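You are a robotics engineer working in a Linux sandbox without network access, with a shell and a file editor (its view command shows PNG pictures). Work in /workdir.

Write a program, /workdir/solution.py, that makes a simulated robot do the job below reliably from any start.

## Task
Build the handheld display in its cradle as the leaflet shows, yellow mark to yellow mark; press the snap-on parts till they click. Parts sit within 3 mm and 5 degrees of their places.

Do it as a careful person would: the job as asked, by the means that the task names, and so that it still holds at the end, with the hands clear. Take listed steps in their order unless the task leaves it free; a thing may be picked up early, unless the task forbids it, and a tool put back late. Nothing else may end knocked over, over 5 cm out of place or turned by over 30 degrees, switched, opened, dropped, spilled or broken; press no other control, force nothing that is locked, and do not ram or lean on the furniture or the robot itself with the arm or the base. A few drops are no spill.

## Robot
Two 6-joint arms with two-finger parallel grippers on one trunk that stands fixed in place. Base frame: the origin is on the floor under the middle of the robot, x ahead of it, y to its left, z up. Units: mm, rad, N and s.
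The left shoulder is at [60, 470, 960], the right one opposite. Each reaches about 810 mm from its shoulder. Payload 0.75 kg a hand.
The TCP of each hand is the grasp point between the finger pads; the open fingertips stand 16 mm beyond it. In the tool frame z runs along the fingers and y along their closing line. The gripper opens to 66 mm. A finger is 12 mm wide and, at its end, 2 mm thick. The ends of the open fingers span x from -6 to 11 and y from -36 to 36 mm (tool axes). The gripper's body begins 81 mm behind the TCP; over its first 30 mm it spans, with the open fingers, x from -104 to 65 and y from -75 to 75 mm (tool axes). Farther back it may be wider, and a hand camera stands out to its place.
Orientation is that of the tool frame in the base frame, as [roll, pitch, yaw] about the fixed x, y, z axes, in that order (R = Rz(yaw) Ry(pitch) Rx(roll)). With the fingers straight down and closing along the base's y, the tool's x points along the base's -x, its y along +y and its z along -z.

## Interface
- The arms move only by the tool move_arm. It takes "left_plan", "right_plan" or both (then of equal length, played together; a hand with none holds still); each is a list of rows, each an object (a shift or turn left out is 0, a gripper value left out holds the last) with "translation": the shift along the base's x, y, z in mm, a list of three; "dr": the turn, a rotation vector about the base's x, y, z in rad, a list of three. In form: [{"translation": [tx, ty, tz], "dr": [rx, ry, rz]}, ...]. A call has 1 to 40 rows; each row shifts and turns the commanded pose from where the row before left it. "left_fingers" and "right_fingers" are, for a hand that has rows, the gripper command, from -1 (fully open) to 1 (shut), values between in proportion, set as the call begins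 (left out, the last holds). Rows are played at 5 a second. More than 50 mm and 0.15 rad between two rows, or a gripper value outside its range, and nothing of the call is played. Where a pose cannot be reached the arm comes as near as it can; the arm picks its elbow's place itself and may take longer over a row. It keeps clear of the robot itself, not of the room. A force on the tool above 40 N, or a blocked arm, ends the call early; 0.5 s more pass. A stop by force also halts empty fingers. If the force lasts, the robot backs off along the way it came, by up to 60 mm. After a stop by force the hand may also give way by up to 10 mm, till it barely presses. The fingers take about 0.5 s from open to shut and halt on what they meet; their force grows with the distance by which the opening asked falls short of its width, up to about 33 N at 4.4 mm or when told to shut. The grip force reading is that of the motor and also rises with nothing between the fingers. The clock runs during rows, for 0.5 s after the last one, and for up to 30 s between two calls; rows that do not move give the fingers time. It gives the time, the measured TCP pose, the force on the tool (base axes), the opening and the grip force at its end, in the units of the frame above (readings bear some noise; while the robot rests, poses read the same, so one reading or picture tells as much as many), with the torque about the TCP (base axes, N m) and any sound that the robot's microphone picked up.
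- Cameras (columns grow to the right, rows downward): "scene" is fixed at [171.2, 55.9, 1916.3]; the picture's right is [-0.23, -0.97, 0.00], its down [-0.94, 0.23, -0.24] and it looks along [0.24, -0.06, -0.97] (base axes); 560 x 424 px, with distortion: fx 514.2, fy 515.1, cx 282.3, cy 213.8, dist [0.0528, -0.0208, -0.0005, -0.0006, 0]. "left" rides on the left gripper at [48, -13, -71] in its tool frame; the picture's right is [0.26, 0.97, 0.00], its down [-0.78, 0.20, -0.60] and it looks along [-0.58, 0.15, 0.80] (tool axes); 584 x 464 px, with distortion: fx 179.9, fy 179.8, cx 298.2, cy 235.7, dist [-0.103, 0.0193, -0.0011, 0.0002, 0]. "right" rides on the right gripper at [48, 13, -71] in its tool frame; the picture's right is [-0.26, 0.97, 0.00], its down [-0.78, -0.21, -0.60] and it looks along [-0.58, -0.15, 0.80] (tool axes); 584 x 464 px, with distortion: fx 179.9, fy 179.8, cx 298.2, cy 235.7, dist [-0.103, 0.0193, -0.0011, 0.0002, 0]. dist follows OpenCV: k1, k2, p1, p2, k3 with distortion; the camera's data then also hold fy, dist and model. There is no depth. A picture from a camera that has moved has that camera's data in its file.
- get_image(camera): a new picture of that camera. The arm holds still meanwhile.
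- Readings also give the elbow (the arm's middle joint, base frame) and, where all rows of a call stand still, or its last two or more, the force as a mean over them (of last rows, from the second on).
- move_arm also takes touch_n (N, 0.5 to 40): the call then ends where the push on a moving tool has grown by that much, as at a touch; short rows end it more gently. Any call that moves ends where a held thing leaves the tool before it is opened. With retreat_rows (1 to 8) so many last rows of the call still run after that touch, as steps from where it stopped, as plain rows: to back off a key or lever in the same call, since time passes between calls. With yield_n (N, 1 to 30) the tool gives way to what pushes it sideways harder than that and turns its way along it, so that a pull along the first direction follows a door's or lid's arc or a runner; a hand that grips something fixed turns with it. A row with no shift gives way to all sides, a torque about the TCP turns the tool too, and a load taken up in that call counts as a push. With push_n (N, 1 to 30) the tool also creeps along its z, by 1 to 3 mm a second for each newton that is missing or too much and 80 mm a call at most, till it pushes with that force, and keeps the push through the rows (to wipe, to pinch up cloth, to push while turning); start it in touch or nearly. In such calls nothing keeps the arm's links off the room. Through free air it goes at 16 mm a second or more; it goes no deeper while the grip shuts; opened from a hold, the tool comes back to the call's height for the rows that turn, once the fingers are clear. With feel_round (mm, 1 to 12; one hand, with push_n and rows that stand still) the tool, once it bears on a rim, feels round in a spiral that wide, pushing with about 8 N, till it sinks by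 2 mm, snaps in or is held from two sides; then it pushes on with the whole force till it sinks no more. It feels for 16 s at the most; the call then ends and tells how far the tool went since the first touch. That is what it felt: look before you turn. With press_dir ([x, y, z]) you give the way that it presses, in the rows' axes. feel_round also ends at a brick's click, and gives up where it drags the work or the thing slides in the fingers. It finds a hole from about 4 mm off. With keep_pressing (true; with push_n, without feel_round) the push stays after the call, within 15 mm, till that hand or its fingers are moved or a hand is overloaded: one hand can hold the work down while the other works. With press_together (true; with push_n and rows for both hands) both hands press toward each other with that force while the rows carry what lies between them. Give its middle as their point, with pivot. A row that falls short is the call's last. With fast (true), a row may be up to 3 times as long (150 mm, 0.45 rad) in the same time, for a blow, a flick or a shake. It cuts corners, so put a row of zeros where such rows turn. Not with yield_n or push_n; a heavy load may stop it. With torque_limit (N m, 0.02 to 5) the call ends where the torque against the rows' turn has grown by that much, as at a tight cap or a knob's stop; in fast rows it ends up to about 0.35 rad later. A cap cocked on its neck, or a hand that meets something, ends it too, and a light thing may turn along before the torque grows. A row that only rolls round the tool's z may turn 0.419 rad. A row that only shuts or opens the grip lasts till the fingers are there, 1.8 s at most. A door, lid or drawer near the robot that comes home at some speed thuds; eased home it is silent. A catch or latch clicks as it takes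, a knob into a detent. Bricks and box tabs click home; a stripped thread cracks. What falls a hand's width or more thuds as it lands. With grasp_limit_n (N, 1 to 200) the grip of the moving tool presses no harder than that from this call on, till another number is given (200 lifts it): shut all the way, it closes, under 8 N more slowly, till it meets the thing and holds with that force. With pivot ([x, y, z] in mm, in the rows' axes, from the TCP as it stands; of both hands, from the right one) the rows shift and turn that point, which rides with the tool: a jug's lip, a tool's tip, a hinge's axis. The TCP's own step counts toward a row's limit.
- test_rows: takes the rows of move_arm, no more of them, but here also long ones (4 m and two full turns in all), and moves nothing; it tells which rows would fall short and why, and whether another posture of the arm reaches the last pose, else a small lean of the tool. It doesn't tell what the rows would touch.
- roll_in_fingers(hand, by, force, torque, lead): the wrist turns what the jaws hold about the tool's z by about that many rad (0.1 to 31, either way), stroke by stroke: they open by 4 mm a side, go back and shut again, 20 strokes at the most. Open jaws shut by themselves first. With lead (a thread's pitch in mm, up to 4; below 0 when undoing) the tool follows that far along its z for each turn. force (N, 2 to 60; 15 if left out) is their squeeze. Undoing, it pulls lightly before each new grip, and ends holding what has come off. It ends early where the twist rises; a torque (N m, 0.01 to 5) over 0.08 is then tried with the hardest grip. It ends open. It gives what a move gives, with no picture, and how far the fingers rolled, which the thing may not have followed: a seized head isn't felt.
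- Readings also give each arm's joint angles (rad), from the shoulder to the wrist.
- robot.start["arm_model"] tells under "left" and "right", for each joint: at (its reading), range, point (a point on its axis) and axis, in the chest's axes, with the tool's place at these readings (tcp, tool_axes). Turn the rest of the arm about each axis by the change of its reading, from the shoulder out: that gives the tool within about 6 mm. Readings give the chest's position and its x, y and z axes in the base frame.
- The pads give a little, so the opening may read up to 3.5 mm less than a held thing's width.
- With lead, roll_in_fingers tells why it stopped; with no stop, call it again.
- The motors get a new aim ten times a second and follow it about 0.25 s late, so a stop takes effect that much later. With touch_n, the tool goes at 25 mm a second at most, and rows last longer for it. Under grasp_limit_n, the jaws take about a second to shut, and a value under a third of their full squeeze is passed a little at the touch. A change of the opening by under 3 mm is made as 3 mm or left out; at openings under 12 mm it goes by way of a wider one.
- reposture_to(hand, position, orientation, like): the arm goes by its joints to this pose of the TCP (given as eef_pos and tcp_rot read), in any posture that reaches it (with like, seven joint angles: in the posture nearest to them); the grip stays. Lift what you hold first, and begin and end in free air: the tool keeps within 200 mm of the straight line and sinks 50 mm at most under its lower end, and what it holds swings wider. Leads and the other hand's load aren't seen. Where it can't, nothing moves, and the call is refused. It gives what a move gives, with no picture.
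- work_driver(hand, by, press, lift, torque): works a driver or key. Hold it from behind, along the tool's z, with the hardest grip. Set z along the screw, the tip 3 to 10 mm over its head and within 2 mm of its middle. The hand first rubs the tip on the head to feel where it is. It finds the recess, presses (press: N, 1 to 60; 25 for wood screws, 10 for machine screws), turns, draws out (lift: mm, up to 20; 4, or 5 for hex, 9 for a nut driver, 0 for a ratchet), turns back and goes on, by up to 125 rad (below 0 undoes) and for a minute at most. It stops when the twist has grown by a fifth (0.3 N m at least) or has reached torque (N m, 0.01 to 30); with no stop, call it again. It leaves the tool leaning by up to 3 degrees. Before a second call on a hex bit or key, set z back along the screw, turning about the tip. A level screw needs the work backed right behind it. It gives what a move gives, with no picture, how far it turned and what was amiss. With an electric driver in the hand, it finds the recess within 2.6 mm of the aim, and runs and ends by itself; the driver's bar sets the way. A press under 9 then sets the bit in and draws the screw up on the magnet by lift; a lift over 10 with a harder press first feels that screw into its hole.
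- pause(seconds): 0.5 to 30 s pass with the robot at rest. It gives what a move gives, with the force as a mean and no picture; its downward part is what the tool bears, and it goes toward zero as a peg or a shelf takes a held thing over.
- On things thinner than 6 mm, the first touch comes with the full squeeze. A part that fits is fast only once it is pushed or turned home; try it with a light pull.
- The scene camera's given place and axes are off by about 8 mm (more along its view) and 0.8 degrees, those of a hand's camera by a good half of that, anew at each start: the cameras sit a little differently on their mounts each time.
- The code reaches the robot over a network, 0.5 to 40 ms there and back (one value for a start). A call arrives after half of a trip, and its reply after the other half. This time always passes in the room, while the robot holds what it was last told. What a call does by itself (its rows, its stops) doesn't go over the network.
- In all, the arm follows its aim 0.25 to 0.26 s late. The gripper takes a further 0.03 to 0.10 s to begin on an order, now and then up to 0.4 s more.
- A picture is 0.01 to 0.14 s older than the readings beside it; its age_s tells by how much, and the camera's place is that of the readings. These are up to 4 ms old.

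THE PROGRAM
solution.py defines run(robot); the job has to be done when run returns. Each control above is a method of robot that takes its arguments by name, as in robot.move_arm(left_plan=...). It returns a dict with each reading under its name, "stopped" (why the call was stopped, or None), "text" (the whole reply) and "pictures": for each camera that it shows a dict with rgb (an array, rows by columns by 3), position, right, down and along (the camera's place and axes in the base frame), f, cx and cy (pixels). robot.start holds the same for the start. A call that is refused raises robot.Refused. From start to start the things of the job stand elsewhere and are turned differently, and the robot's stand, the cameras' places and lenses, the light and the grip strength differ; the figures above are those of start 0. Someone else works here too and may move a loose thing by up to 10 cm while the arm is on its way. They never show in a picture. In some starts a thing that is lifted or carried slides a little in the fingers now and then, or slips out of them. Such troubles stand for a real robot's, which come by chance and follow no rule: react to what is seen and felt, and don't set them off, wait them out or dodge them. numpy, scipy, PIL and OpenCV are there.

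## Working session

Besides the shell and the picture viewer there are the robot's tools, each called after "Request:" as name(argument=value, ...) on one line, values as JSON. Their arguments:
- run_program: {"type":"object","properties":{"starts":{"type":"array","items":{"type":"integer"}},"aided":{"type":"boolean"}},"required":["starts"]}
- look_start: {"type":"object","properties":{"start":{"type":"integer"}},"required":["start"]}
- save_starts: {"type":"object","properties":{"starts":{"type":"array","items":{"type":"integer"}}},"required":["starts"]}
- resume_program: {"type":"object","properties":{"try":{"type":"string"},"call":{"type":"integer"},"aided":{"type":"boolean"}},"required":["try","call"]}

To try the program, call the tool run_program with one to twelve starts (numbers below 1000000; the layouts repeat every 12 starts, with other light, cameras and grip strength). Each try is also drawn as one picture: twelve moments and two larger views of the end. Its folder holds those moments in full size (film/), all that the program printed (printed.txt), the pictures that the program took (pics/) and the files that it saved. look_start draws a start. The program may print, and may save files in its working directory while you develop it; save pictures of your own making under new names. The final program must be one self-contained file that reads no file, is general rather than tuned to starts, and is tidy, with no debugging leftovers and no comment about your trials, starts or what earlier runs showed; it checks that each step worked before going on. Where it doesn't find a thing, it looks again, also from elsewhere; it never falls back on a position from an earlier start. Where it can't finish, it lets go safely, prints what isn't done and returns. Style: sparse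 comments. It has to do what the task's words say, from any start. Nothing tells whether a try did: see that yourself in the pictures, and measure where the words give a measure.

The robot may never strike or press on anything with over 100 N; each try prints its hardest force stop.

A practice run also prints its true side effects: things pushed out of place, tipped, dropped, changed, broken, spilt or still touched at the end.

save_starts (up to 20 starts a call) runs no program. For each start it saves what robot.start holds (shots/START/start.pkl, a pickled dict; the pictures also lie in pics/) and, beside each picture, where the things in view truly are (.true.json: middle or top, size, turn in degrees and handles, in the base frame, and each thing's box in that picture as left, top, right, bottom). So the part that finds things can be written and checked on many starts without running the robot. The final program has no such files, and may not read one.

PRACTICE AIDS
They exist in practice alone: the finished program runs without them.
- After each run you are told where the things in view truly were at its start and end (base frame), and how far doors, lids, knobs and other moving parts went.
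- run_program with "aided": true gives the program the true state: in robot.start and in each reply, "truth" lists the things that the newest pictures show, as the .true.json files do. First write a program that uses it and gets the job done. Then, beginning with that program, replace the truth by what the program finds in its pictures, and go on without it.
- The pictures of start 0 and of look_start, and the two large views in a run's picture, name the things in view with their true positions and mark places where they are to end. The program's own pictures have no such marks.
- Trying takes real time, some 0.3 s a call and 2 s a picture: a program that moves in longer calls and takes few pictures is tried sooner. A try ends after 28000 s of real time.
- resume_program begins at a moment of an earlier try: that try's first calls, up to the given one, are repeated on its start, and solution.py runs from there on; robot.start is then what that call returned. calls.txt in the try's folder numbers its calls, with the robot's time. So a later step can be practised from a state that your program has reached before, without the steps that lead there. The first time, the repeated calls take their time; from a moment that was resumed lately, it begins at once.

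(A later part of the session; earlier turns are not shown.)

```bash
cd /workdir && cat src/d_vision.py src/e_belief.py
```

```text
# ---------------------------------------------------------------- fitting models to pictures

class View:
    """A picture, its lens and the best known pose of its camera."""
    lenses = {}

    def __init__(self, picture):
        self.rgb = np.asarray(picture["rgb"], np.float32)
        self.f = np.array([picture["f"], picture.get("fy", picture["f"])])
        self.c = np.array([picture["cx"], picture["cy"]])
        self.dist = np.array(picture.get("dist", [0] * 5), float)
        self.size = np.array(self.rgb.shape[1::-1])
        axes = np.array([picture["right"], picture["down"], picture["along"]], float).T
        self.T = pose(picture["position"], Rotation.from_matrix(axes).as_matrix())
        self.blurred = {}

    def pixels(self, q):
        z = np.maximum(q[..., 2], 0.2 * norm(q[..., :2]) + 1e-6)
        x, y = q[..., 0] / z, q[..., 1] / z
        k1, k2, p1, p2, k3 = self.dist
        r = x * x + y * y
        gain = 1 + r * (k1 + r * (k2 + r * k3))
        return np.stack([x * gain + 2 * p1 * x * y + p2 * (r + 2 * x * x),
                         y * gain + 2 * p2 * x * y + p1 * (r + 2 * y * y)], -1) * self.f + self.c

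    def project(self, pts):
        return self.pixels(apply(inv(self.T), pts))

    def rays(self, uv):
        key = (*self.f, *self.c, *self.dist)
        if key not in self.lenses:
            grid = np.stack(np.meshgrid(*map(np.arange, self.size)), -1).reshape(-1, 1, 2).astype(np.float32)
            K = np.array([[self.f[0], 0, self.c[0]], [0, self.f[1], self.c[1]], [0, 0, 1]])
            xy = cv2.undistortPointsIter(grid, K, self.dist, None, None, (cv2.TERM_CRITERIA_COUNT, 30, 0))
            self.lenses[key] = xy.reshape(*self.size[::-1], 2)
        xy = lookup(self.lenses[key], uv).astype(float)
        d = np.concatenate([xy, np.ones_like(xy[..., :1])], -1) @ self.T[:3, :3].T
        return d / norm(d)[..., None]

    def shows(self, uv, margin=3):
        """The gripper's body may fill the lowest fifth of a picture."""
        return ((uv > margin) & (uv < self.size * [1, 0.8] - 1 - margin)).all(-1)

    def image(self, scale):
        if scale not in self.blurred:
            self.blurred[scale] = cv2.GaussianBlur(self.rgb, (0, 0), 0.6 * scale) if scale > 1 else self.rgb
        return self.blurred[scale]


def lookup(image, uv):
    pts = np.asarray(uv, np.float32).reshape(-1, 2)
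    padded = np.vstack([pts, np.zeros((1024 - len(pts) % 1024, 2), np.float32)]).reshape(-1, 1024, 2)
    out = cv2.remap(image, padded, None, cv2.INTER_LINEAR, borderMode=cv2.BORDER_REPLICATE)
    return out.reshape(-1, *image.shape[2:])[:len(pts)].reshape(*np.shape(uv)[:-1], *image.shape[2:])


class Edges:
    """The visible edge points of the bodies in `group`, each with the colour profile expected across it."""
    TAPS = np.arange(-3.25, 3.3, 0.5)

    def __init__(self, view, group, others=(), scale=1, most=900):
        self.view, self.scale, eye = view, scale, view.T[:3, 3]
        parts = []
        for index, (shape, T) in enumerate(group):
            sight = shape.pts - apply(inv(T), eye)
            k = np.flatnonzero(shape.sharp | ((shape.n0 * sight).sum(1) * (shape.n1 * sight).sum(1) < 0))
            parts.append(np.c_[apply(T, shape.pts[k]), shape.along[k] @ T[:3, :3].T, np.full(len(k), index), k])
        parts = np.vstack(parts)
        parts = parts[view.shows(view.project(parts[:, :3]), 4 * scale)]
        scene = [*group, *others]
        sight = parts[:, :3] - eye
        parts = parts[cast(scene, eye, sight / norm(sight)[:, None])[0] > norm(sight) - 0.7]
        uv = view.project(parts[:, :3])
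        tangent = (view.project(parts[:, :3] + 0.01 * parts[:, 3:6]) - uv) * 100
        length = norm(tangent) + 1e-6
        spacing = max(2.0 * scale, length.sum() / most)
        keep = np.diff(np.cumsum(np.minimum(length / spacing, 1)) // 1, prepend=0) > 0
        parts, uv, tangent = parts[keep], uv[keep], (tangent / length[:, None])[keep]
        normal = tangent[:, ::-1] * [1, -1]

        taps = uv[:, None] + normal[:, None] * self.TAPS[:, None] * scale
        depth, colour, owner = cast(scene, eye, view.rays(taps).reshape(-1, 3))
        depth, owner = depth.reshape(-1, 14), owner.reshape(-1, 14)
        far = norm(parts[:, :3] - eye)[:, None]
        own = ((owner == parts[:, 6:7]) & (np.abs(depth - far) < 0.03 * scale * far))[:, 6:8].any(1)
        covered = ((owner >= len(group)) & (depth < far - 1) | (owner == -2)).any(1) | ~view.shows(taps, 0).all(1)
        colour = colour.reshape(-1, 14, 3)
        step = norm(colour[:, 7] - colour[:, 6])
        slope = gaussian_filter1d(np.diff(colour, axis=1), 1.7, axis=1, mode="constant")
        k = own & ~covered & (step > 8)
        self.pts, self.source = parts[k, :3], parts[k, 6:].astype(int)
        self.uv, self.normal, self.tangent, self.slope = uv[k], normal[k], tangent[k], slope[k]
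        self.contrast = np.sqrt((self.slope ** 2).sum((1, 2)))
        self.weight = self.contrast / (self.contrast + 25)

    def response(self, reach):
        """How well each profile matches the picture at shifts of half a scaled pixel, within +-reach steps."""
        along = np.arange(-reach - 6.5, reach + 7) * 0.5 * self.scale
        line = self.uv[:, None] + self.normal[:, None] * along[:, None]
        image = self.view.image(self.scale)
        seen = sum(lookup(image, line + self.tangent[:, None] * k * self.scale) for k in (-0.8, 0, 0.8)) / 3
        seen = sliding_window_view(np.diff(seen, axis=1), 13, axis=1)
        window = np.exp(-0.5 * (np.arange(-6, 7) / 4.0) ** 2).astype(np.float32)
        match = np.einsum("nscw,nwc->ns", seen, (self.slope * window[:, None]).astype(np.float32))
        energy = np.einsum("nscw,w->ns", seen * seen, window)
        expected = np.sqrt(np.einsum("nwc,w->n", self.slope ** 2, window))[:, None]
        match = match / expected / np.sqrt(energy + 4 + (0.2 * expected) ** 2)
        return np.where(self.view.shows(line[:, 6:-7], 0), match, 0)

    def bleed(self):
        """Which way, and how much, each edge is pushed by a bright side that is overexposed."""
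        behind, ahead = (lookup(self.view.rgb, self.uv + side * 2.5 * self.normal).mean(1) for side in SIDES)
        return np.clip((behind - ahead) / 60, -1, 1) * np.clip((np.maximum(behind, ahead) - 225) / 25, 0.25, 1)

    def jacobian(self, frame):
        """Pixels across each edge for a small twist of the group in `frame`."""
        local = apply(inv(frame), self.pts)
        steps = np.diag([0.01] * 3 + [1e-4] * 3)
        return np.stack([((self.view.project(apply(frame @ twist(d), local)) - self.uv) * self.normal).sum(1) / d.sum()
                         for d in steps], 1)


def peaks(table, centre, width):
    """Per row: place (in steps from the middle) and height of the best peak near `centre`."""
    reach = table.shape[1] // 2
    steps = np.arange(-reach, reach + 1)
    is_peak = np.zeros(table.shape, bool)
    is_peak[:, 1:-1] = (table[:, 1:-1] >= table[:, :-2]) & (table[:, 1:-1] > table[:, 2:])
    best = np.where(is_peak, table * np.exp(-0.5 * ((steps - centre[:, None]) / width) ** 2), 0).argmax(1)
    best, rows = np.clip(best, 1, 2 * reach - 1), np.arange(len(table))
    a, b, c = table[rows, best - 1], table[rows, best], table[rows, best + 1]
    return (best - reach + np.clip(0.5 * (a - c) / np.minimum(a - 2 * b + c, -1e-6), -1, 1),
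            np.where(is_peak[rows, best], np.maximum(b, 0), 0))


def search(table, J, weight, spread):
    """The twist within the prior `spread` that puts most edges on a response."""
    reach, rows, rng = table.shape[1] // 2, np.arange(len(table)), np.random.default_rng(0)
    gain = np.pad(np.maximum(table, 0) ** 2 * weight[:, None], ((0, 0), (1, 1))) / weight.sum()
    gain, J = gaussian_filter1d(gain, 1.0, axis=1), (J @ spread).astype(np.float32)
    best = np.zeros((1, 6))
    for width in (1.1, 0.45, 0.2, 0.08):
        trial = np.vstack([best, best[rng.integers(len(best), size=1200)] + width * rng.standard_normal((1200, 6))])
        index = np.clip(np.rint(trial.astype(np.float32) @ J.T).astype(int) + reach + 1, 0, 2 * reach + 2)
        best = trial[np.argsort(0.004 * (trial ** 2).sum(1) - gain[rows, index].sum(1))[:12]]
    return spread @ best[0]


BLEED = 0.8


class Fit:
    """Moves `group` as one body till its edges lie on the picture's.

    `doubt` is the covariance of a twist in `frame` beforehand. The picture alone says: info @ twist = pull.
    """

    def __init__(self, view, group, frame, doubt, others=()):
        doubt = doubt + np.diag([1e-4] * 3 + [1e-8] * 3)
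        prior, spread = np.linalg.inv(doubt), root(doubt)
        self.frame, self.score, self.count = frame, 0.0, 0
        play = norm(spread[:3]).max() * view.f[0] / norm(frame[:3, 3] - view.T[:3, 3])
        size = np.ptp(view.project(np.vstack([apply(T, s.corners) for s, T in group])), axis=0).min()
        scales = (4, 2, 1, 1) if play > 6 and size > 60 else (2, 1, 1) if play > 1.5 and size > 25 else (1, 1)
        for stage, scale in enumerate(scales):
            move = self.frame @ inv(frame)
            edges = Edges(view, [(s, move @ T) for s, T in group], others, scale, 350 if scale > 1 else 800)
            self.count = len(edges.pts)
            if self.count < 5:
                self.score = 0.0
                break
            J = edges.jacobian(self.frame) * 2 / scale
            reach = int(np.clip(2.6 * norm(J @ spread).max(), 8, 40)) if stage == 0 else 8
            table = edges.response(reach)
            if group[0][0].glossy:
                table = np.maximum(table, -0.75 * table)
            d = np.r_[search(table, J, edges.weight, spread) if stage == 0 else np.zeros(6), BLEED]
            J, belief = np.c_[J, edges.bleed() / scale], block_diag(prior, BLEED ** -2)
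            expected = np.r_[-untwist(inv(frame) @ self.frame), BLEED]
            for width in (3.0, 2.5, 2.0, 1.5, 1.5):
                at, height = peaks(table, J @ d, 1.5 * width)
                w = edges.weight * height ** 2 / (1 + ((at - J @ d) / width) ** 2) ** 2 * min(1.0, 60 / self.count)
                info = (J.T * w) @ J
                d = np.linalg.solve(info + belief, (J.T * w) @ at + belief @ expected)
            self.frame = self.frame @ twist(d[:6])
            self.info = info[:6, :6] - np.outer(info[6, :6], info[6, :6]) / (info[6, 6] + belief[6, 6])
            self.pull = (self.info + prior) @ untwist(inv(frame) @ self.frame)
            self.edges, self.miss, self.bled = edges, (at - J @ d) * scale / 2, d[6]
            self.agree = height * np.exp(-0.5 * (self.miss / (0.9 * scale)) ** 2)
            self.score = float(self.agree @ edges.weight / edges.weight.sum())


def tint(rgb):
    rgb = np.asarray(rgb, float) + 15
    return rgb / rgb.sum(-1, keepdims=True) - 1 / 3


def colours(view, shape, T, others):
    """Seen and expected colours at points on a body, and which points lie on it and which beside it."""
    uv = view.project(apply(T, shape.corners))
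    low, high = uv.min(0), uv.max(0)
    uv = np.stack(np.meshgrid(*np.linspace(low - 4, high + 4, 40).T), -1).reshape(-1, 2)
    uv = uv[view.shows(uv)]
    _, expected, owner = cast([(shape, T), *others], view.T[:3, 3], view.rays(uv))
    return lookup(view.rgb, uv), expected, owner == 0, (owner != 0) & (expected.max(1) > 20)


def shaded(view, shape, T, others):
    """The shape as dim as it looks in the shadow of the fingers."""
    seen, expected, on, _ = colours(view, shape, T, others)
    shape = copy(shape)
    if on.sum() > 60:
        shape.light = np.clip(np.median(seen[on].sum(1) / expected[on].sum(1)), 0.2, 1)
    return shape


def likeness(view, shape, T, others):
    seen, expected, on, beside = colours(view, shape, T, others)
    if on.sum() < 60:
        return 0.0
    light = np.log((seen.sum(1) + 60) / (expected.sum(1) + 60))
    seen, expected = tint(seen), tint(expected)
    strength = np.clip((seen * expected).sum(1) / (norm(expected) ** 2 + 1e-6), 0.55, 1.4)
    match = np.exp(-(norm(seen - strength[:, None] * expected) / 0.07) ** 2 - (light / 0.9) ** 2)
    _, hue, share = np.unique(np.rint(expected[on] * 7) @ (1, 10, 100), return_inverse=True, return_counts=True)
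    return np.average(match[on], weights=share[hue] ** -0.6) * (0.5 + 0.5 * match[beside].sum() / max(beside.sum(), 1))


def mismatch(view, corners, scenes, inside=False):
    """How far the picture is from each scene's colours round `corners`, or just inside the scenes' first bodies."""
    uv = view.project(corners)
    uv = np.stack(np.meshgrid(*np.linspace(uv.min(0) - 4, uv.max(0) + 4, 60).T), -1).reshape(-1, 2)
    drawn, on = [cast(scene, view.T[:3, 3], view.rays(uv)) for scene in scenes], view.shows(uv)
    if inside:
        on &= np.all([owner == 0 for _, _, owner in drawn], 0)
        on = cv2.erode(on.reshape(60, 60).astype(np.uint8), np.ones((5, 5))).ravel() > 0
    seen, misses = lookup(view.rgb, uv)[on], []
    for _, expected, _ in drawn:
        expected = cv2.GaussianBlur(expected.reshape(60, 60, 3), (0, 0), 1.0).reshape(-1, 3)[on]
        gain = np.clip((seen * expected).sum(0) / ((expected ** 2).sum(0) + 1), 0.5, 2.2)
        misses.append(np.abs(seen - gain * expected).sum() / (on.sum() + 1))
    return np.array(misses) + 1


def slopes(image):
    """Colour gradients along x and y, of unit length where they are strong."""
    image = cv2.GaussianBlur(np.asarray(image, np.float32), (0, 0), 1.0)
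    gx, gy = cv2.Sobel(image, -1, 1, 0, scale=1 / 8), cv2.Sobel(image, -1, 0, 1, scale=1 / 8)
    size = np.sqrt((gx * gx + gy * gy).sum(2, keepdims=True) + 12)
    return gx / size, gy / size


def sketch(bodies, eye, centre, cells):
    """The colours that `eye` would see through a level grid round `centre`."""
    rays = np.stack([*np.meshgrid(cells, cells), np.zeros((len(cells),) * 2)], -1).reshape(-1, 3) + centre - eye
    return cast(bodies, eye, rays / norm(rays)[:, None])[1].reshape(len(cells), -1, 3).astype(np.float32)


def sightings(view, shape, foot, ground, period, count):
    """The flat poses at which the body best matches the picture, laid out on the plane of the body's top."""
    radius, eye, top = norm(shape.corners[:, :2]).max(), view.T[:3, 3], foot + shape.face
    step = float(np.clip(radius / 14, 1.3, 4))
    half, reach = int(radius / step) + (4 if period else 9), 1.1 * (eye[2] - top) + radius
    cells, span = np.arange(-half, half + 1) * step, np.arange(-reach - 8 * step, reach + 8 * step, step)
    pts = np.stack([*np.meshgrid(eye[0] + span, eye[1] + span), np.full((len(span),) * 2, top)], -1)
    uv, mask = view.project(pts), np.ones(view.rgb.shape[:2], np.float32)
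    for solid, U in ((solid, U) for s, U in view.fingers for solid in s.solids):
        cv2.fillConvexPoly(mask, cv2.convexHull(view.project(apply(U, solid.pts)).astype(np.int32)), 0)
    clear = (view.shows(uv) * lookup(cv2.erode(mask, np.ones((9, 9))), uv))[..., None]
    seen = [g * clear for g in slopes(lookup(view.image(2 if step > 2 else 1), uv))]
    pts = pts[half:-half, half:-half]
    best, turn = np.zeros(pts.shape[:2], np.float32), np.zeros(pts.shape[:2])

    def match(plan, rows, columns):
        model = slopes(plan)
        window = np.s_[rows[0]:rows[-1] + len(cells), columns[0]:columns[-1] + len(cells)]
        return (sum(cv2.matchTemplate(a[window], b, cv2.TM_CCORR) for a, b in zip(seen, model))
                / (np.square(model).sum() + 10))

    def bodies(x, y):
        return [(shape, flat(x, y, foot)), *((s, flat(x, y, foot) @ U) for s, U in ground)]

    everywhere = np.arange(len(pts))
    if period:
        plan = sketch(bodies(0, 0), np.array([0, 0, top + 3000]), (0, 0, top), cells)
        for yaw in np.arange(0, period, 2 * step / radius):
            M = cv2.getRotationMatrix2D((half, half), -yaw / DEG, 1)
            score = match(cv2.warpAffine(plan, M, plan.shape[:2], borderMode=cv2.BORDER_REPLICATE), *[everywhere] * 2)
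            best, turn = np.maximum(best, score), np.where(score > best, yaw, turn)
    else:
        for rows, columns in product(np.array_split(everywhere, 6), repeat=2):
            centre = pts[rows[len(rows) // 2], columns[len(columns) // 2]]
            best[np.ix_(rows, columns)] = match(sketch(bodies(*centre[:2]), eye, centre, cells), rows, columns)
    found = []
    for _ in range(count):
        row, column = np.unravel_index(best.argmax(), best.shape)
        if best[row, column] > 0.15:
            found.append(flat(*pts[row, column, :2], foot, turn[row, column]))
        cv2.circle(best, (int(column), int(row)), int(0.6 * radius / step) + 3, 0, -1)
    return found


# ---------------------------------------------------------------- what is known

class Belief:
    """One Kalman filter over the errors of both arms and of every thing's pose."""

    def __init__(self):
        self.P, self.members = np.zeros((0, 0)), []

    def join(self, member, sigmas):
        n = len(self.P)
        self.P = block_diag(self.P, np.diag(np.square(sigmas)))
        self.members.append(member)
        return slice(n, len(self.P))

    def rows(self, *blocks):
        H = np.zeros((len(blocks[0][1]), len(self.P)))
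        for slot, block in blocks:
            H[:, slot] += block
        return H

    def loosen(self, slot, sigmas):
        self.P[slot, slot] += np.diag(np.square(sigmas))

    def rewrite(self, slot, H):
        """The errors in `slot` become H times the present errors."""
        self.P[slot] = H @ self.P
        self.P[:, slot] = self.P @ H.T

    def update(self, H, miss, noise):
        gain = np.linalg.solve(H @ self.P @ H.T + noise, H @ self.P).T
        change = gain @ miss
        self.P -= gain @ H @ self.P
        self.P = (self.P + self.P.T) / 2
        for member in self.members:
            member.correct(change[member.slot])
```

```bash
cd /workdir && cat src/f_arm.py src/g_scene.py
```

```text
# ---------------------------------------------------------------- one arm

class Trouble(Exception):
    """A step did not work."""


class Lost(Trouble):
    """A part is not where it should be."""


class Arm:
    """An arm with its calibration. Joint angles `q` are as the motors read; poses are of the true fingers."""
    # joint offsets, shoulder and elbow sag, twists of base and tool, a twist that only holds near by, the camera's mount
    DOUBT = np.r_[[0.04] * 6, 0.01, 0.01, [3] * 3, [0.008] * 3, [2] * 3, [0.008] * 3, [0.35] * 3, [0.002] * 3,
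                  5, 5, 8, [0.012] * 3]
    LOCAL, MOUNT = slice(20, 26), slice(26, 32)
    LONGEST = 597
    FRICTION = np.array([2.6, 0, 6, 2.7, 4.5, 2.5]) / 1000
    PLAY = np.array([2.7, 24, 7.4, 2, 3.9, 3.4]) / 1000
    GAIN = np.array([0.62, 0.92, 0.8, 0.68, 0.62, 0.8])
    CREEP = np.array([0.11, 0, 0.08, 0.16, 0.2, 0.09])
    STIFFNESS = np.array([240, 240, 227, 190, 190, 190]) * 1000
    REVERSAL = np.array([0.8, 0.5, 3, 2, 2, 2]) / 1000
    SCATTER = np.array([1.5, 2, 2, 2.5, 3, 3]) / 1000

    def __init__(self, robot, side, belief):
        self.robot, self.side, self.belief = robot, side, belief
        self.sign = 1 if side == "left" else -1
        model, chest = robot.start["arm_model"][side], np.array(robot.start["chest position"])
        self.real = [i for i, (low, high) in enumerate(model["range"]) if high > low]
        self.zero, self.range, points, axes = (np.array(model[k])[self.real] for k in ("at", "range", "point", "axis"))
        self.points, self.axes = points + chest, axes / norm(axes)[:, None]
        self.tool = pose(model["tcp"] + chest, Rotation.from_matrix(np.transpose(model["tool_axes"])).as_matrix())
        self.mount = inv(self.stated_pose(robot.start)) @ View(robot.start["pictures"][side]).T
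        self.errors, self.slot = np.zeros(len(self.DOUBT)), belief.join(self, self.DOUBT)
        self.trail, self.shoulder_play = np.array([0, 5, 7, -1, 0, 0]) / 1000, 0.045
        self.way, self.strain = np.zeros(6), np.zeros(6)
        self.command, self.adrift, self.clicked = None, False, False
        self.read(robot.start)
        self.last_look = self.hand()

    def correct(self, change):
        self.errors += change

    def chain(self, q):
        """The tool pose that the robot reckons with, and its Jacobian."""
        T, centres, axes = np.eye(4), np.empty((6, 3)), np.empty((6, 3))
        for i, angle in enumerate(q - self.zero):
            centres[i], axes[i] = apply(T, self.points[i]), T[:3, :3] @ self.axes[i]
            R = rotation(self.axes[i] * angle)
            T = T @ pose(self.points[i] - R @ self.points[i], R)
        T = T @ self.tool
        return T, np.c_[np.cross(axes, T[:3, 3] - centres), axes].T

    def hand(self, q=None, errors=None):
        q, e = self.q if q is None else q, self.errors if errors is None else errors
        sag = np.r_[0, e[6] * (np.sin(q[1]) - 0.7), e[7] * (np.sin(q[1] + q[2]) - 1), 0, 0, 0]
        base = pose(self.points[1])
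        return base @ twist(e[8:14]) @ inv(base) @ self.chain(q + e[:6] + sag)[0] @ twist(e[14:20]) @ twist(e[20:26])

    def camera(self, errors=None):
        e = self.errors if errors is None else errors
        return self.hand(errors=e) @ self.mount @ twist(e[self.MOUNT])

    def sensitivity(self, frame, in_hand):
        """How each of the arm's errors makes a body at `frame` seem twisted to the camera."""
        T = self.camera()
        steps = np.diag(self.DOUBT) * 1e-3
        J = np.array([untwist(inv(T) @ self.camera(self.errors + d)) / d.sum() for d in steps]).T
        if in_hand:
            J[:, :self.MOUNT.start] = 0
        return -adjoint(inv(frame) @ T) @ J

    def look(self):
        keep = 0.9 * np.exp(-norm(gap(self.last_look, self.hand()) * LEVER) / 150)
        slot = slice(self.slot.start + self.LOCAL.start, self.slot.start + self.LOCAL.stop)
        self.belief.rewrite(slot, self.belief.rows((slot, keep * np.eye(6))))
        self.belief.loosen(slot, np.sqrt(1 - keep ** 2) * self.DOUBT[self.LOCAL])
        self.errors[self.LOCAL] *= keep
        self.last_look = self.hand()
        view = View(self.call("get_image", camera=self.side)["pictures"][self.side])
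        view.T, view.fingers = self.camera(), self.fingers()
        return view

    def joints(self, goal, seed, model=None):
        q = np.array(seed, float)
        for _ in range(40):
            T, J = self.chain(q)
            miss = gap(model(q) if model else T, goal)
            if np.abs(miss * LEVER).max() < 0.005:
                return q
            J = J * LEVER[:, None]
            step = np.linalg.solve(J.T @ J + 25 * np.eye(6), J.T @ (miss * LEVER))
            q += step * min(1, 0.5 / np.abs(step).max())
            q[2] = max(q[2], 0.25)
        return None

    def solve(self, goal, spare=0):
        """Joint angles well within the arm's limits that put the fingers at `goal`, or None."""
        wrist = apply(goal, (0, 0, -200)) - self.points[1]
        if norm(wrist) > self.LONGEST + 15:
            return None
        waist = -self.sign * np.arctan2(wrist[1], wrist[0])
        roll = wrap(waist + self.sign * np.arctan2(-goal[1, 0], -goal[0, 0]))
        q = self.joints(goal, (waist, 0.5, 1.1, 0, 1.4, roll), self.hand)
        if q is None:
            return None
        q = wrap(q)
        wrist = apply(self.chain(q)[0], (0, 0, -200)) - self.points[1]
        within = (q > self.range[:, 0] + 0.015) & (q < self.range[:, 1] - 0.015)
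        return q if within.all() and norm(wrist) < self.LONGEST - spare else None

    def call(self, control, **arguments):
        reply = getattr(self.robot, control)(**arguments)
        heard = " ".join(line for line in reply["text"].splitlines() if line.startswith("heard"))
        if "snap" in heard or "pop" in heard:
            self.clicked = heard.rfind("snap") > heard.rfind("pop")
        return reply

    def stated_pose(self, reply):
        turn = Rotation.from_euler("xyz", reply[self.side + "_tcp_rot"])
        return pose(reply[self.side + "_eef_pos"], turn.as_matrix())

    def read(self, reply):
        """The joint readings are coarse, so the tool's pose refines them."""
        angles = np.array(reply[self.side + "_joint angles"])[self.real]
        T, J = self.chain(angles)
        weight = 1 / np.array([0.05] * 3 + [0.0007] * 3) ** 2
        miss = gap(T, self.stated_pose(reply))
        self.q = angles + np.linalg.solve((J.T * weight) @ J + np.eye(6) / 0.0005 ** 2, (J.T * weight) @ miss)
        self.opening = reply[self.side + "_gripper_width"]
        self.force = np.array(reply[self.side + "_contact_force"])
        self.reply = reply

    def lag(self, q, way):
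        """How far the joints rest from their command after turning the given way."""
        lag = self.trail - self.FRICTION * way
        lag[1] += self.shoulder_play * self.load(q) * (1 - way[1]) / 2
        return lag

    @staticmethod
    def load(q):
        return 0.2 + 0.45 * np.sin(q[1] + 0.2) + 0.35 * np.sin(q[1] + q[2])

    def take_control(self, q):
        """Goes to `q` in free air, after which the robot's commanded pose is known."""
        self.aim, self.command, self.adrift = q, q - self.lag(q, self.way), False
        T, like = self.chain(self.command)[0], np.zeros(7)
        like[self.real] = q
        self.read(self.call("reposture_to", hand=self.side, position=T[:3, 3].tolist(), like=like.tolist(),
                            orientation=Rotation.from_matrix(T[:3, :3]).as_euler("xyz").tolist()))

    def lose_control(self):
        self.aim, self.command, self.adrift = self.q, self.q - self.lag(self.q, self.way), True

    def sense(self, trust):
        """The force reading shows how far the shoulder and the elbow have taken up their play."""
        shoulder, elbow = -self.force @ self.chain(self.q)[1][:3, 1:3] / self.STIFFNESS[1:3]
        surprise = elbow + 0.0025 - self.strain[2]
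        self.strain[2] += surprise * np.clip(abs(surprise) / 0.018, trust, 0.8)
        if shoulder < -0.005:
            self.strain[1] = min(self.strain[1], self.PLAY[1] + shoulder)

    def play(self, rows, **options):
        """Returns whether all rows were played."""
        self.read(self.call("move_arm", **{self.side + "_plan": rows}, **options))
        if self.reply["stopped"]:
            say("  STOP", self.reply["stopped"][:110])
            self.lose_control()
            if "left the tool" in self.reply["stopped"]:
                raise Lost("the part slipped from the fingers")
        return not self.reply["stopped"]

    def send(self, commands, **options):
        if any(q is None for q in commands):
            raise Trouble("a pose is out of reach")
        rows, T = [], self.chain(self.command)[0]
        for q in commands:
            step, T = gap(T, self.chain(q)[0]), self.chain(q)[0]
            count = int(max(norm(step[:3]) / 49, norm(step[3:]) / 0.148)) + 1
            rows += [{"translation": (step[:3] / count).tolist(), "dr": (step[3:] / count).tolist()}] * count
        if not all(self.play(rows[i:i + 40], **options) for i in range(0, len(rows), 40)):
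            return False
        self.command = commands[-1]
        return True

    def follow(self, path):
        """Drives through the joint angles in `path`, with each joint's friction taken up ahead."""
        self.aim = np.r_[self.q[0], self.aim[1:]]
        self.way[0] = 0
        commands = []
        for q in path:
            way = np.clip(self.way + (q - self.aim) / self.REVERSAL, -1, 1)
            if abs(way[1] - self.way[1]) > 0.5:
                commands.append(self.aim - self.lag(self.aim, way))
            self.aim, self.way = q, way
            commands.append(q - self.lag(q, way))
        if not self.send([*commands, commands[-1]]):
            raise Trouble("the %s arm met something" % self.side)
        if self.adrift:
            self.take_control(self.aim)
        J = self.chain(self.q)[1] / np.array([0.4] * 3 + [0.006] * 3)[:, None]
        miss = 0.6 * np.linalg.solve(J.T @ J + np.diag(self.SCATTER ** -2), J.T @ J @ (self.q - self.aim))
        if self.way[1] < 0.9:
            self.shoulder_play += 0.36 * (self.q - self.aim)[1] * (self.way[1] < -0.9)
            miss *= [0, 0, 0.2, 0.2, 0.2, 0.2]
        self.trail += miss * [0.3, 1, 1, 1, 1, 1]
        self.strain = self.PLAY * self.way
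        self.sense(0.42)

    def nudge(self, point, target):
        """One short step down that brings `point` of the hand to `target`, allowing for the joints' play.

        The commanded orientation stays as it is, because any turn scatters the arm by a millimetre.
        """
        before, command, (T, J) = self.q, self.command, self.chain(self.command)
        miss, per_mm = target - apply(self.hand(), point), np.linalg.inv(J)[:, :3]
        effect = np.array([apply(self.hand(before + d), point) - target + miss for d in 1e-3 * np.eye(6)]) * 1e3
        shift, rng = miss, np.random.default_rng(0)
        for width in (4, 1.2, 0.3):
            trial = np.vstack([shift, shift + width * rng.standard_normal((1500, 3))])
            strain = self.strain + trial @ per_mm.T
            turned = self.GAIN * (strain - np.clip(strain, -self.PLAY, self.PLAY)) + self.CREEP * strain
            risk = np.c_[0.1 * (trial - miss * [0, 0, 1]), 80 * np.maximum(self.PLAY[1] - strain[:, 1], 0),
                         0.5 * np.minimum(np.abs(strain[:, 2]) / self.PLAY[2], 1.15) ** 2]
            shift = trial[norm(np.c_[(turned @ effect - miss) * [1, 1, 0.5], risk]).argmin()]
        self.send([self.joints(shifted(T, shift), command)])
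        turned = self.q - before
        limit, slid = self.PLAY + 0.12 * np.abs(turned), np.minimum(np.abs(turned) / 0.0025, 1)
        self.strain = np.clip(self.strain + self.command - command - turned, -limit, limit)
        self.strain += 0.66 * slid * (np.sign(turned) * limit - self.strain)
        self.sense(0.22)
        self.aim, self.way = self.q, np.where(slid > 0.3, np.sign(turned), self.way)

    def shift(self, d):
        self.send([self.joints(shifted(self.chain(self.command)[0], d), self.command)])
        self.aim = self.q

    def bear(self, force, shifts=np.zeros((3, 3))):
        """The robot itself keeps a downward push through the shifts, which leaves its command unknown."""
        self.play([{"translation": d.tolist()} for d in shifts], push_n=force, press_dir=[0, 0, -1])
        self.lose_control()

    def press(self, point):
        """Leans straight down on `point` of the hand, harder and harder till it clicks, and eases off again."""
        rest, start, down = self.command, apply(self.hand(), point), np.array([0, 0, -1])
        wrench = np.r_[down, np.cross(start - self.hand()[:3, 3], down)]
        per_newton = wrench @ self.chain(self.q)[1] / self.STIFFNESS
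        for force in range(4, 54, 4):
            done = self.send([rest + force * per_newton] * 2)
            say("   press", force, apply(self.hand(), point) - start, "F", self.force)
            if self.clicked or not done or norm((apply(self.hand(), point) - start)[:2]) > 4:
                break
        if done:
            self.send([rest + share * force * per_newton for share in (0.75, 0.5, 0.25, 0, 0)])
        self.aim = self.q

    def move(self, goal, pace=30):
        """Moves the fingers to `goal`, at `pace` mm a row, their height changing evenly."""
        q = self.solve(goal)
        if q is None:
            raise Trouble("a pose is out of reach")
        if norm(gap(self.hand(self.aim), self.hand())[:3]) > 4:
            self.aim = self.q
        start = self.hand(self.aim)
        count = int(1.4 * max(norm(gap(start, goal)[:3]) / pace, np.abs(q - self.aim).max() / 0.1)) + 1
        path = []
        for s in (1 - np.cos(np.arange(1, count + 1) * np.pi / count)) / 2:
            between = self.aim + s * (q - self.aim)
            if count > 3:
                rise = start[2, 3] + s * (goal[2, 3] - start[2, 3]) - self.hand(between)[2, 3]
                bend = np.array([0, 1, 0, 0, -1, 0])
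                between = between + bend * rise / (self.chain(between)[1][2] @ bend)
            path.append(between)
        self.follow(path)

    def fingers(self):
        T = self.hand()
        return [(shape, T @ pose((0, side * self.opening / 2, 0))) for side, shape in zip(SIDES, FINGERS)]

    def set_opening(self, opening, rows=3, **options):
        options[self.side + "_fingers"] = float(np.clip(1 - opening / 33, -1, 1))
        self.send([self.command] * rows, **options)


# ---------------------------------------------------------------- the things and how they are seen

class Thing:
    """A body whose pose `T` is given in the base frame, or in the tool frame while a hand holds it."""

    def __init__(self, belief, kind, T):
        self.become(kind)
        self.T, self.holder, self.held_as, self.parent, self.home, self.tries = T, None, None, None, None, 0
        self.slot = belief.join(self, [2, 2, 0.4, 0.003, 0.003, 0.03 if self.period else 1e-4])

    def become(self, kind):
        self.kind, self.shape = kind, SHAPES[kind]
        self.ground, self.period = WAITING[kind][1:]

    def correct(self, change):
        self.T = self.T @ twist(change)

    def pose(self):
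        return self.holder.hand() @ self.T if self.holder else self.T

    def rests_on(self, other):
        return self is other or self.parent is not None and self.parent.rests_on(other)


class Scene:
    def __init__(self, robot):
        self.belief, self.things, self.pedestals = Belief(), [], []
        self.arms = [Arm(robot, side, self.belief) for side in ("left", "right")]

    def add(self, kind, T):
        self.things.append(Thing(self.belief, kind, T))
        return self.things[-1]

    def bodies(self, without=None):
        return [(t.shape, t.pose()) for t in self.things if t is not without] + self.pedestals

    def loosen(self, thing, sigmas):
        """The thing may have shifted, and with it all that rests on it."""
        G = self.belief.rows(*((t.slot, adjoint(inv(t.pose()) @ thing.pose()).T)
                               for t in self.things if t.rests_on(thing))).T * sigmas
        self.belief.P += G @ G.T

    def reset(self, thing, T, sigmas, parent=None, holder=None):
        """Gives the thing a new pose, known to `sigmas` relative to its parent."""
        thing.T, thing.parent, thing.holder = T, parent, holder
        tie = (parent.slot, adjoint(inv(T) @ parent.T)) if parent else (thing.slot, np.zeros((6, 6)))
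        self.belief.rewrite(thing.slot, self.belief.rows(tie))
        self.belief.loosen(thing.slot, sigmas)

    @staticmethod
    def evidence(fit, view, softness=1):
        """The twist that a fit reports, and its covariance with what the models leave out."""
        doubt = np.linalg.inv(fit.info + np.diag([1 / 60 ** 2] * 3 + [1.0] * 3))
        sight = apply(inv(fit.frame), view.T[:3, 3])
        blur = 0.25 * softness / (norm(fit.edges.uv.std(0)) + 1)
        floor = np.diag(np.square([0.1 + 0.0008 * norm(sight)] * 3 + [0.003 + 0.6 * blur] * 2 + [0.002]))
        floor[:3, :3] += np.outer(sight, sight) * (0.001 + blur) ** 2
        return doubt @ fit.pull, doubt + floor

    def measure(self, arm, view, thing, slack=np.zeros(6), least=0.4):
        """Refines the belief with the thing's edges in `view`. If they disagree, it has moved by up to `slack`."""
        frame, view.T = thing.pose(), arm.camera()
        H = self.belief.rows((thing.slot, np.eye(6)), (arm.slot, arm.sensitivity(frame, thing.holder is arm)))
        known = H @ self.belief.P @ H.T
        others = [*self.bodies(thing), *arm.fingers(), *((s, frame @ T) for s, T in thing.ground)]
        shape = shaded(view, SHAPES.get("held " + thing.kind, thing.shape), frame, others) if thing.holder else thing.shape
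        fit = Fit(view, [(shape, frame)], frame, known + np.diag(np.square(slack) + FUZZ ** 2), others)
        thing.fit = fit
        if fit.count < 8 or fit.score < least:
            return False
        miss, noise = self.evidence(fit, view, 2.5 if thing.holder and not thing.period else 1)
        thing.surprise = miss @ np.linalg.solve(known + noise, miss)
        if miss @ np.linalg.solve(known + noise + np.diag(np.square(slack) + FUZZ ** 2), miss) > 22:
            return False
        if thing.surprise > 16:
            self.loosen(thing, slack)
        self.belief.update(H, miss, noise)
        return True

    def fit_fingers(self, arm, view):
        """Finds the camera's place on the gripper from the fingers in its picture."""
        hand, fingers = arm.hand(), arm.fingers()
        H = self.belief.rows((arm.slot, arm.sensitivity(hand, True)))
        known, view.T = H @ self.belief.P @ H.T, arm.camera()
        seeds = [np.zeros(6)]
        if np.trace(known) > 9:
            seeds += [side * np.r_[d, 0, 0, 0] for d in root(known[:3, :3]).T * 1.3 for side in SIDES]
        fits = [Fit(view, [(s, hand @ twist(d) @ inv(hand) @ T) for s, T in fingers], hand @ twist(d),
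                    known + np.diag(FUZZ ** 2), self.bodies()) for d in seeds]
        fit, seed = max(zip(fits, seeds), key=lambda pair: pair[0].score)
        arm.fit = fit
        if fit.score > 0.4:
            miss, noise = self.evidence(fit, view)
            self.belief.update(H, miss + seed, noise)
        return fit.score > 0.4

    def assess(self, arm, view, kind, first, lie, ground, scenery=()):
        """Fits a part of this kind near `first`, each way round. Yields marks for how surely it is there, and poses."""
        shape, period = SHAPES[kind], WAITING[kind][2]
        S = arm.sensitivity(first, False)
        doubt = S @ self.belief.P[arm.slot, arm.slot] @ S.T + np.diag(np.square([50, 50, *lie, 1]))
        near = np.array([3, 3, np.inf, np.inf, np.inf, max(0.06, 1.7 / norm(shape.high[:2])) if period else 1e-3])
        doubt = np.linalg.inv(np.linalg.inv(doubt) + np.diag(near ** -2))
        for T in (first, first @ flat(0, 0, 0, np.pi))[:2 if period > np.pi else 1]:
            others = [*view.fingers, *scenery, *((s, T @ U) for s, U in ground)]
            fit = Fit(view, [(shape, T)], T, doubt, others)
            if fit.score > 0.3:
                others = [*view.fingers, *scenery, *((s, fit.frame @ U) for s, U in ground)]
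                whole = view.shows(view.project(apply(fit.frame, shape.corners))).mean()
                yield fit.score * likeness(view, shape, fit.frame, others) * whole * fit.count / (fit.count + 4), fit.frame

    def candidates(self, arm, view, kind):
        """Places where `view` shows a part of this kind as it waits for its turn, each with its mark."""
        (foot, ground, period), shape = WAITING[kind], SHAPES[kind]
        return [(mark, flat(*T[:2, 3], foot, yaw_of(T)), view)
                for first in sightings(view, shape, foot, ground, period, 9 if norm(shape.high[:2]) < 18 else 4)
                for mark, T in self.assess(arm, view, kind, first, (1, 0.005, 0.005), ground)]


FUZZ = np.array([0.3, 0.3, 0.5, 0.005, 0.005, 0.004])
```

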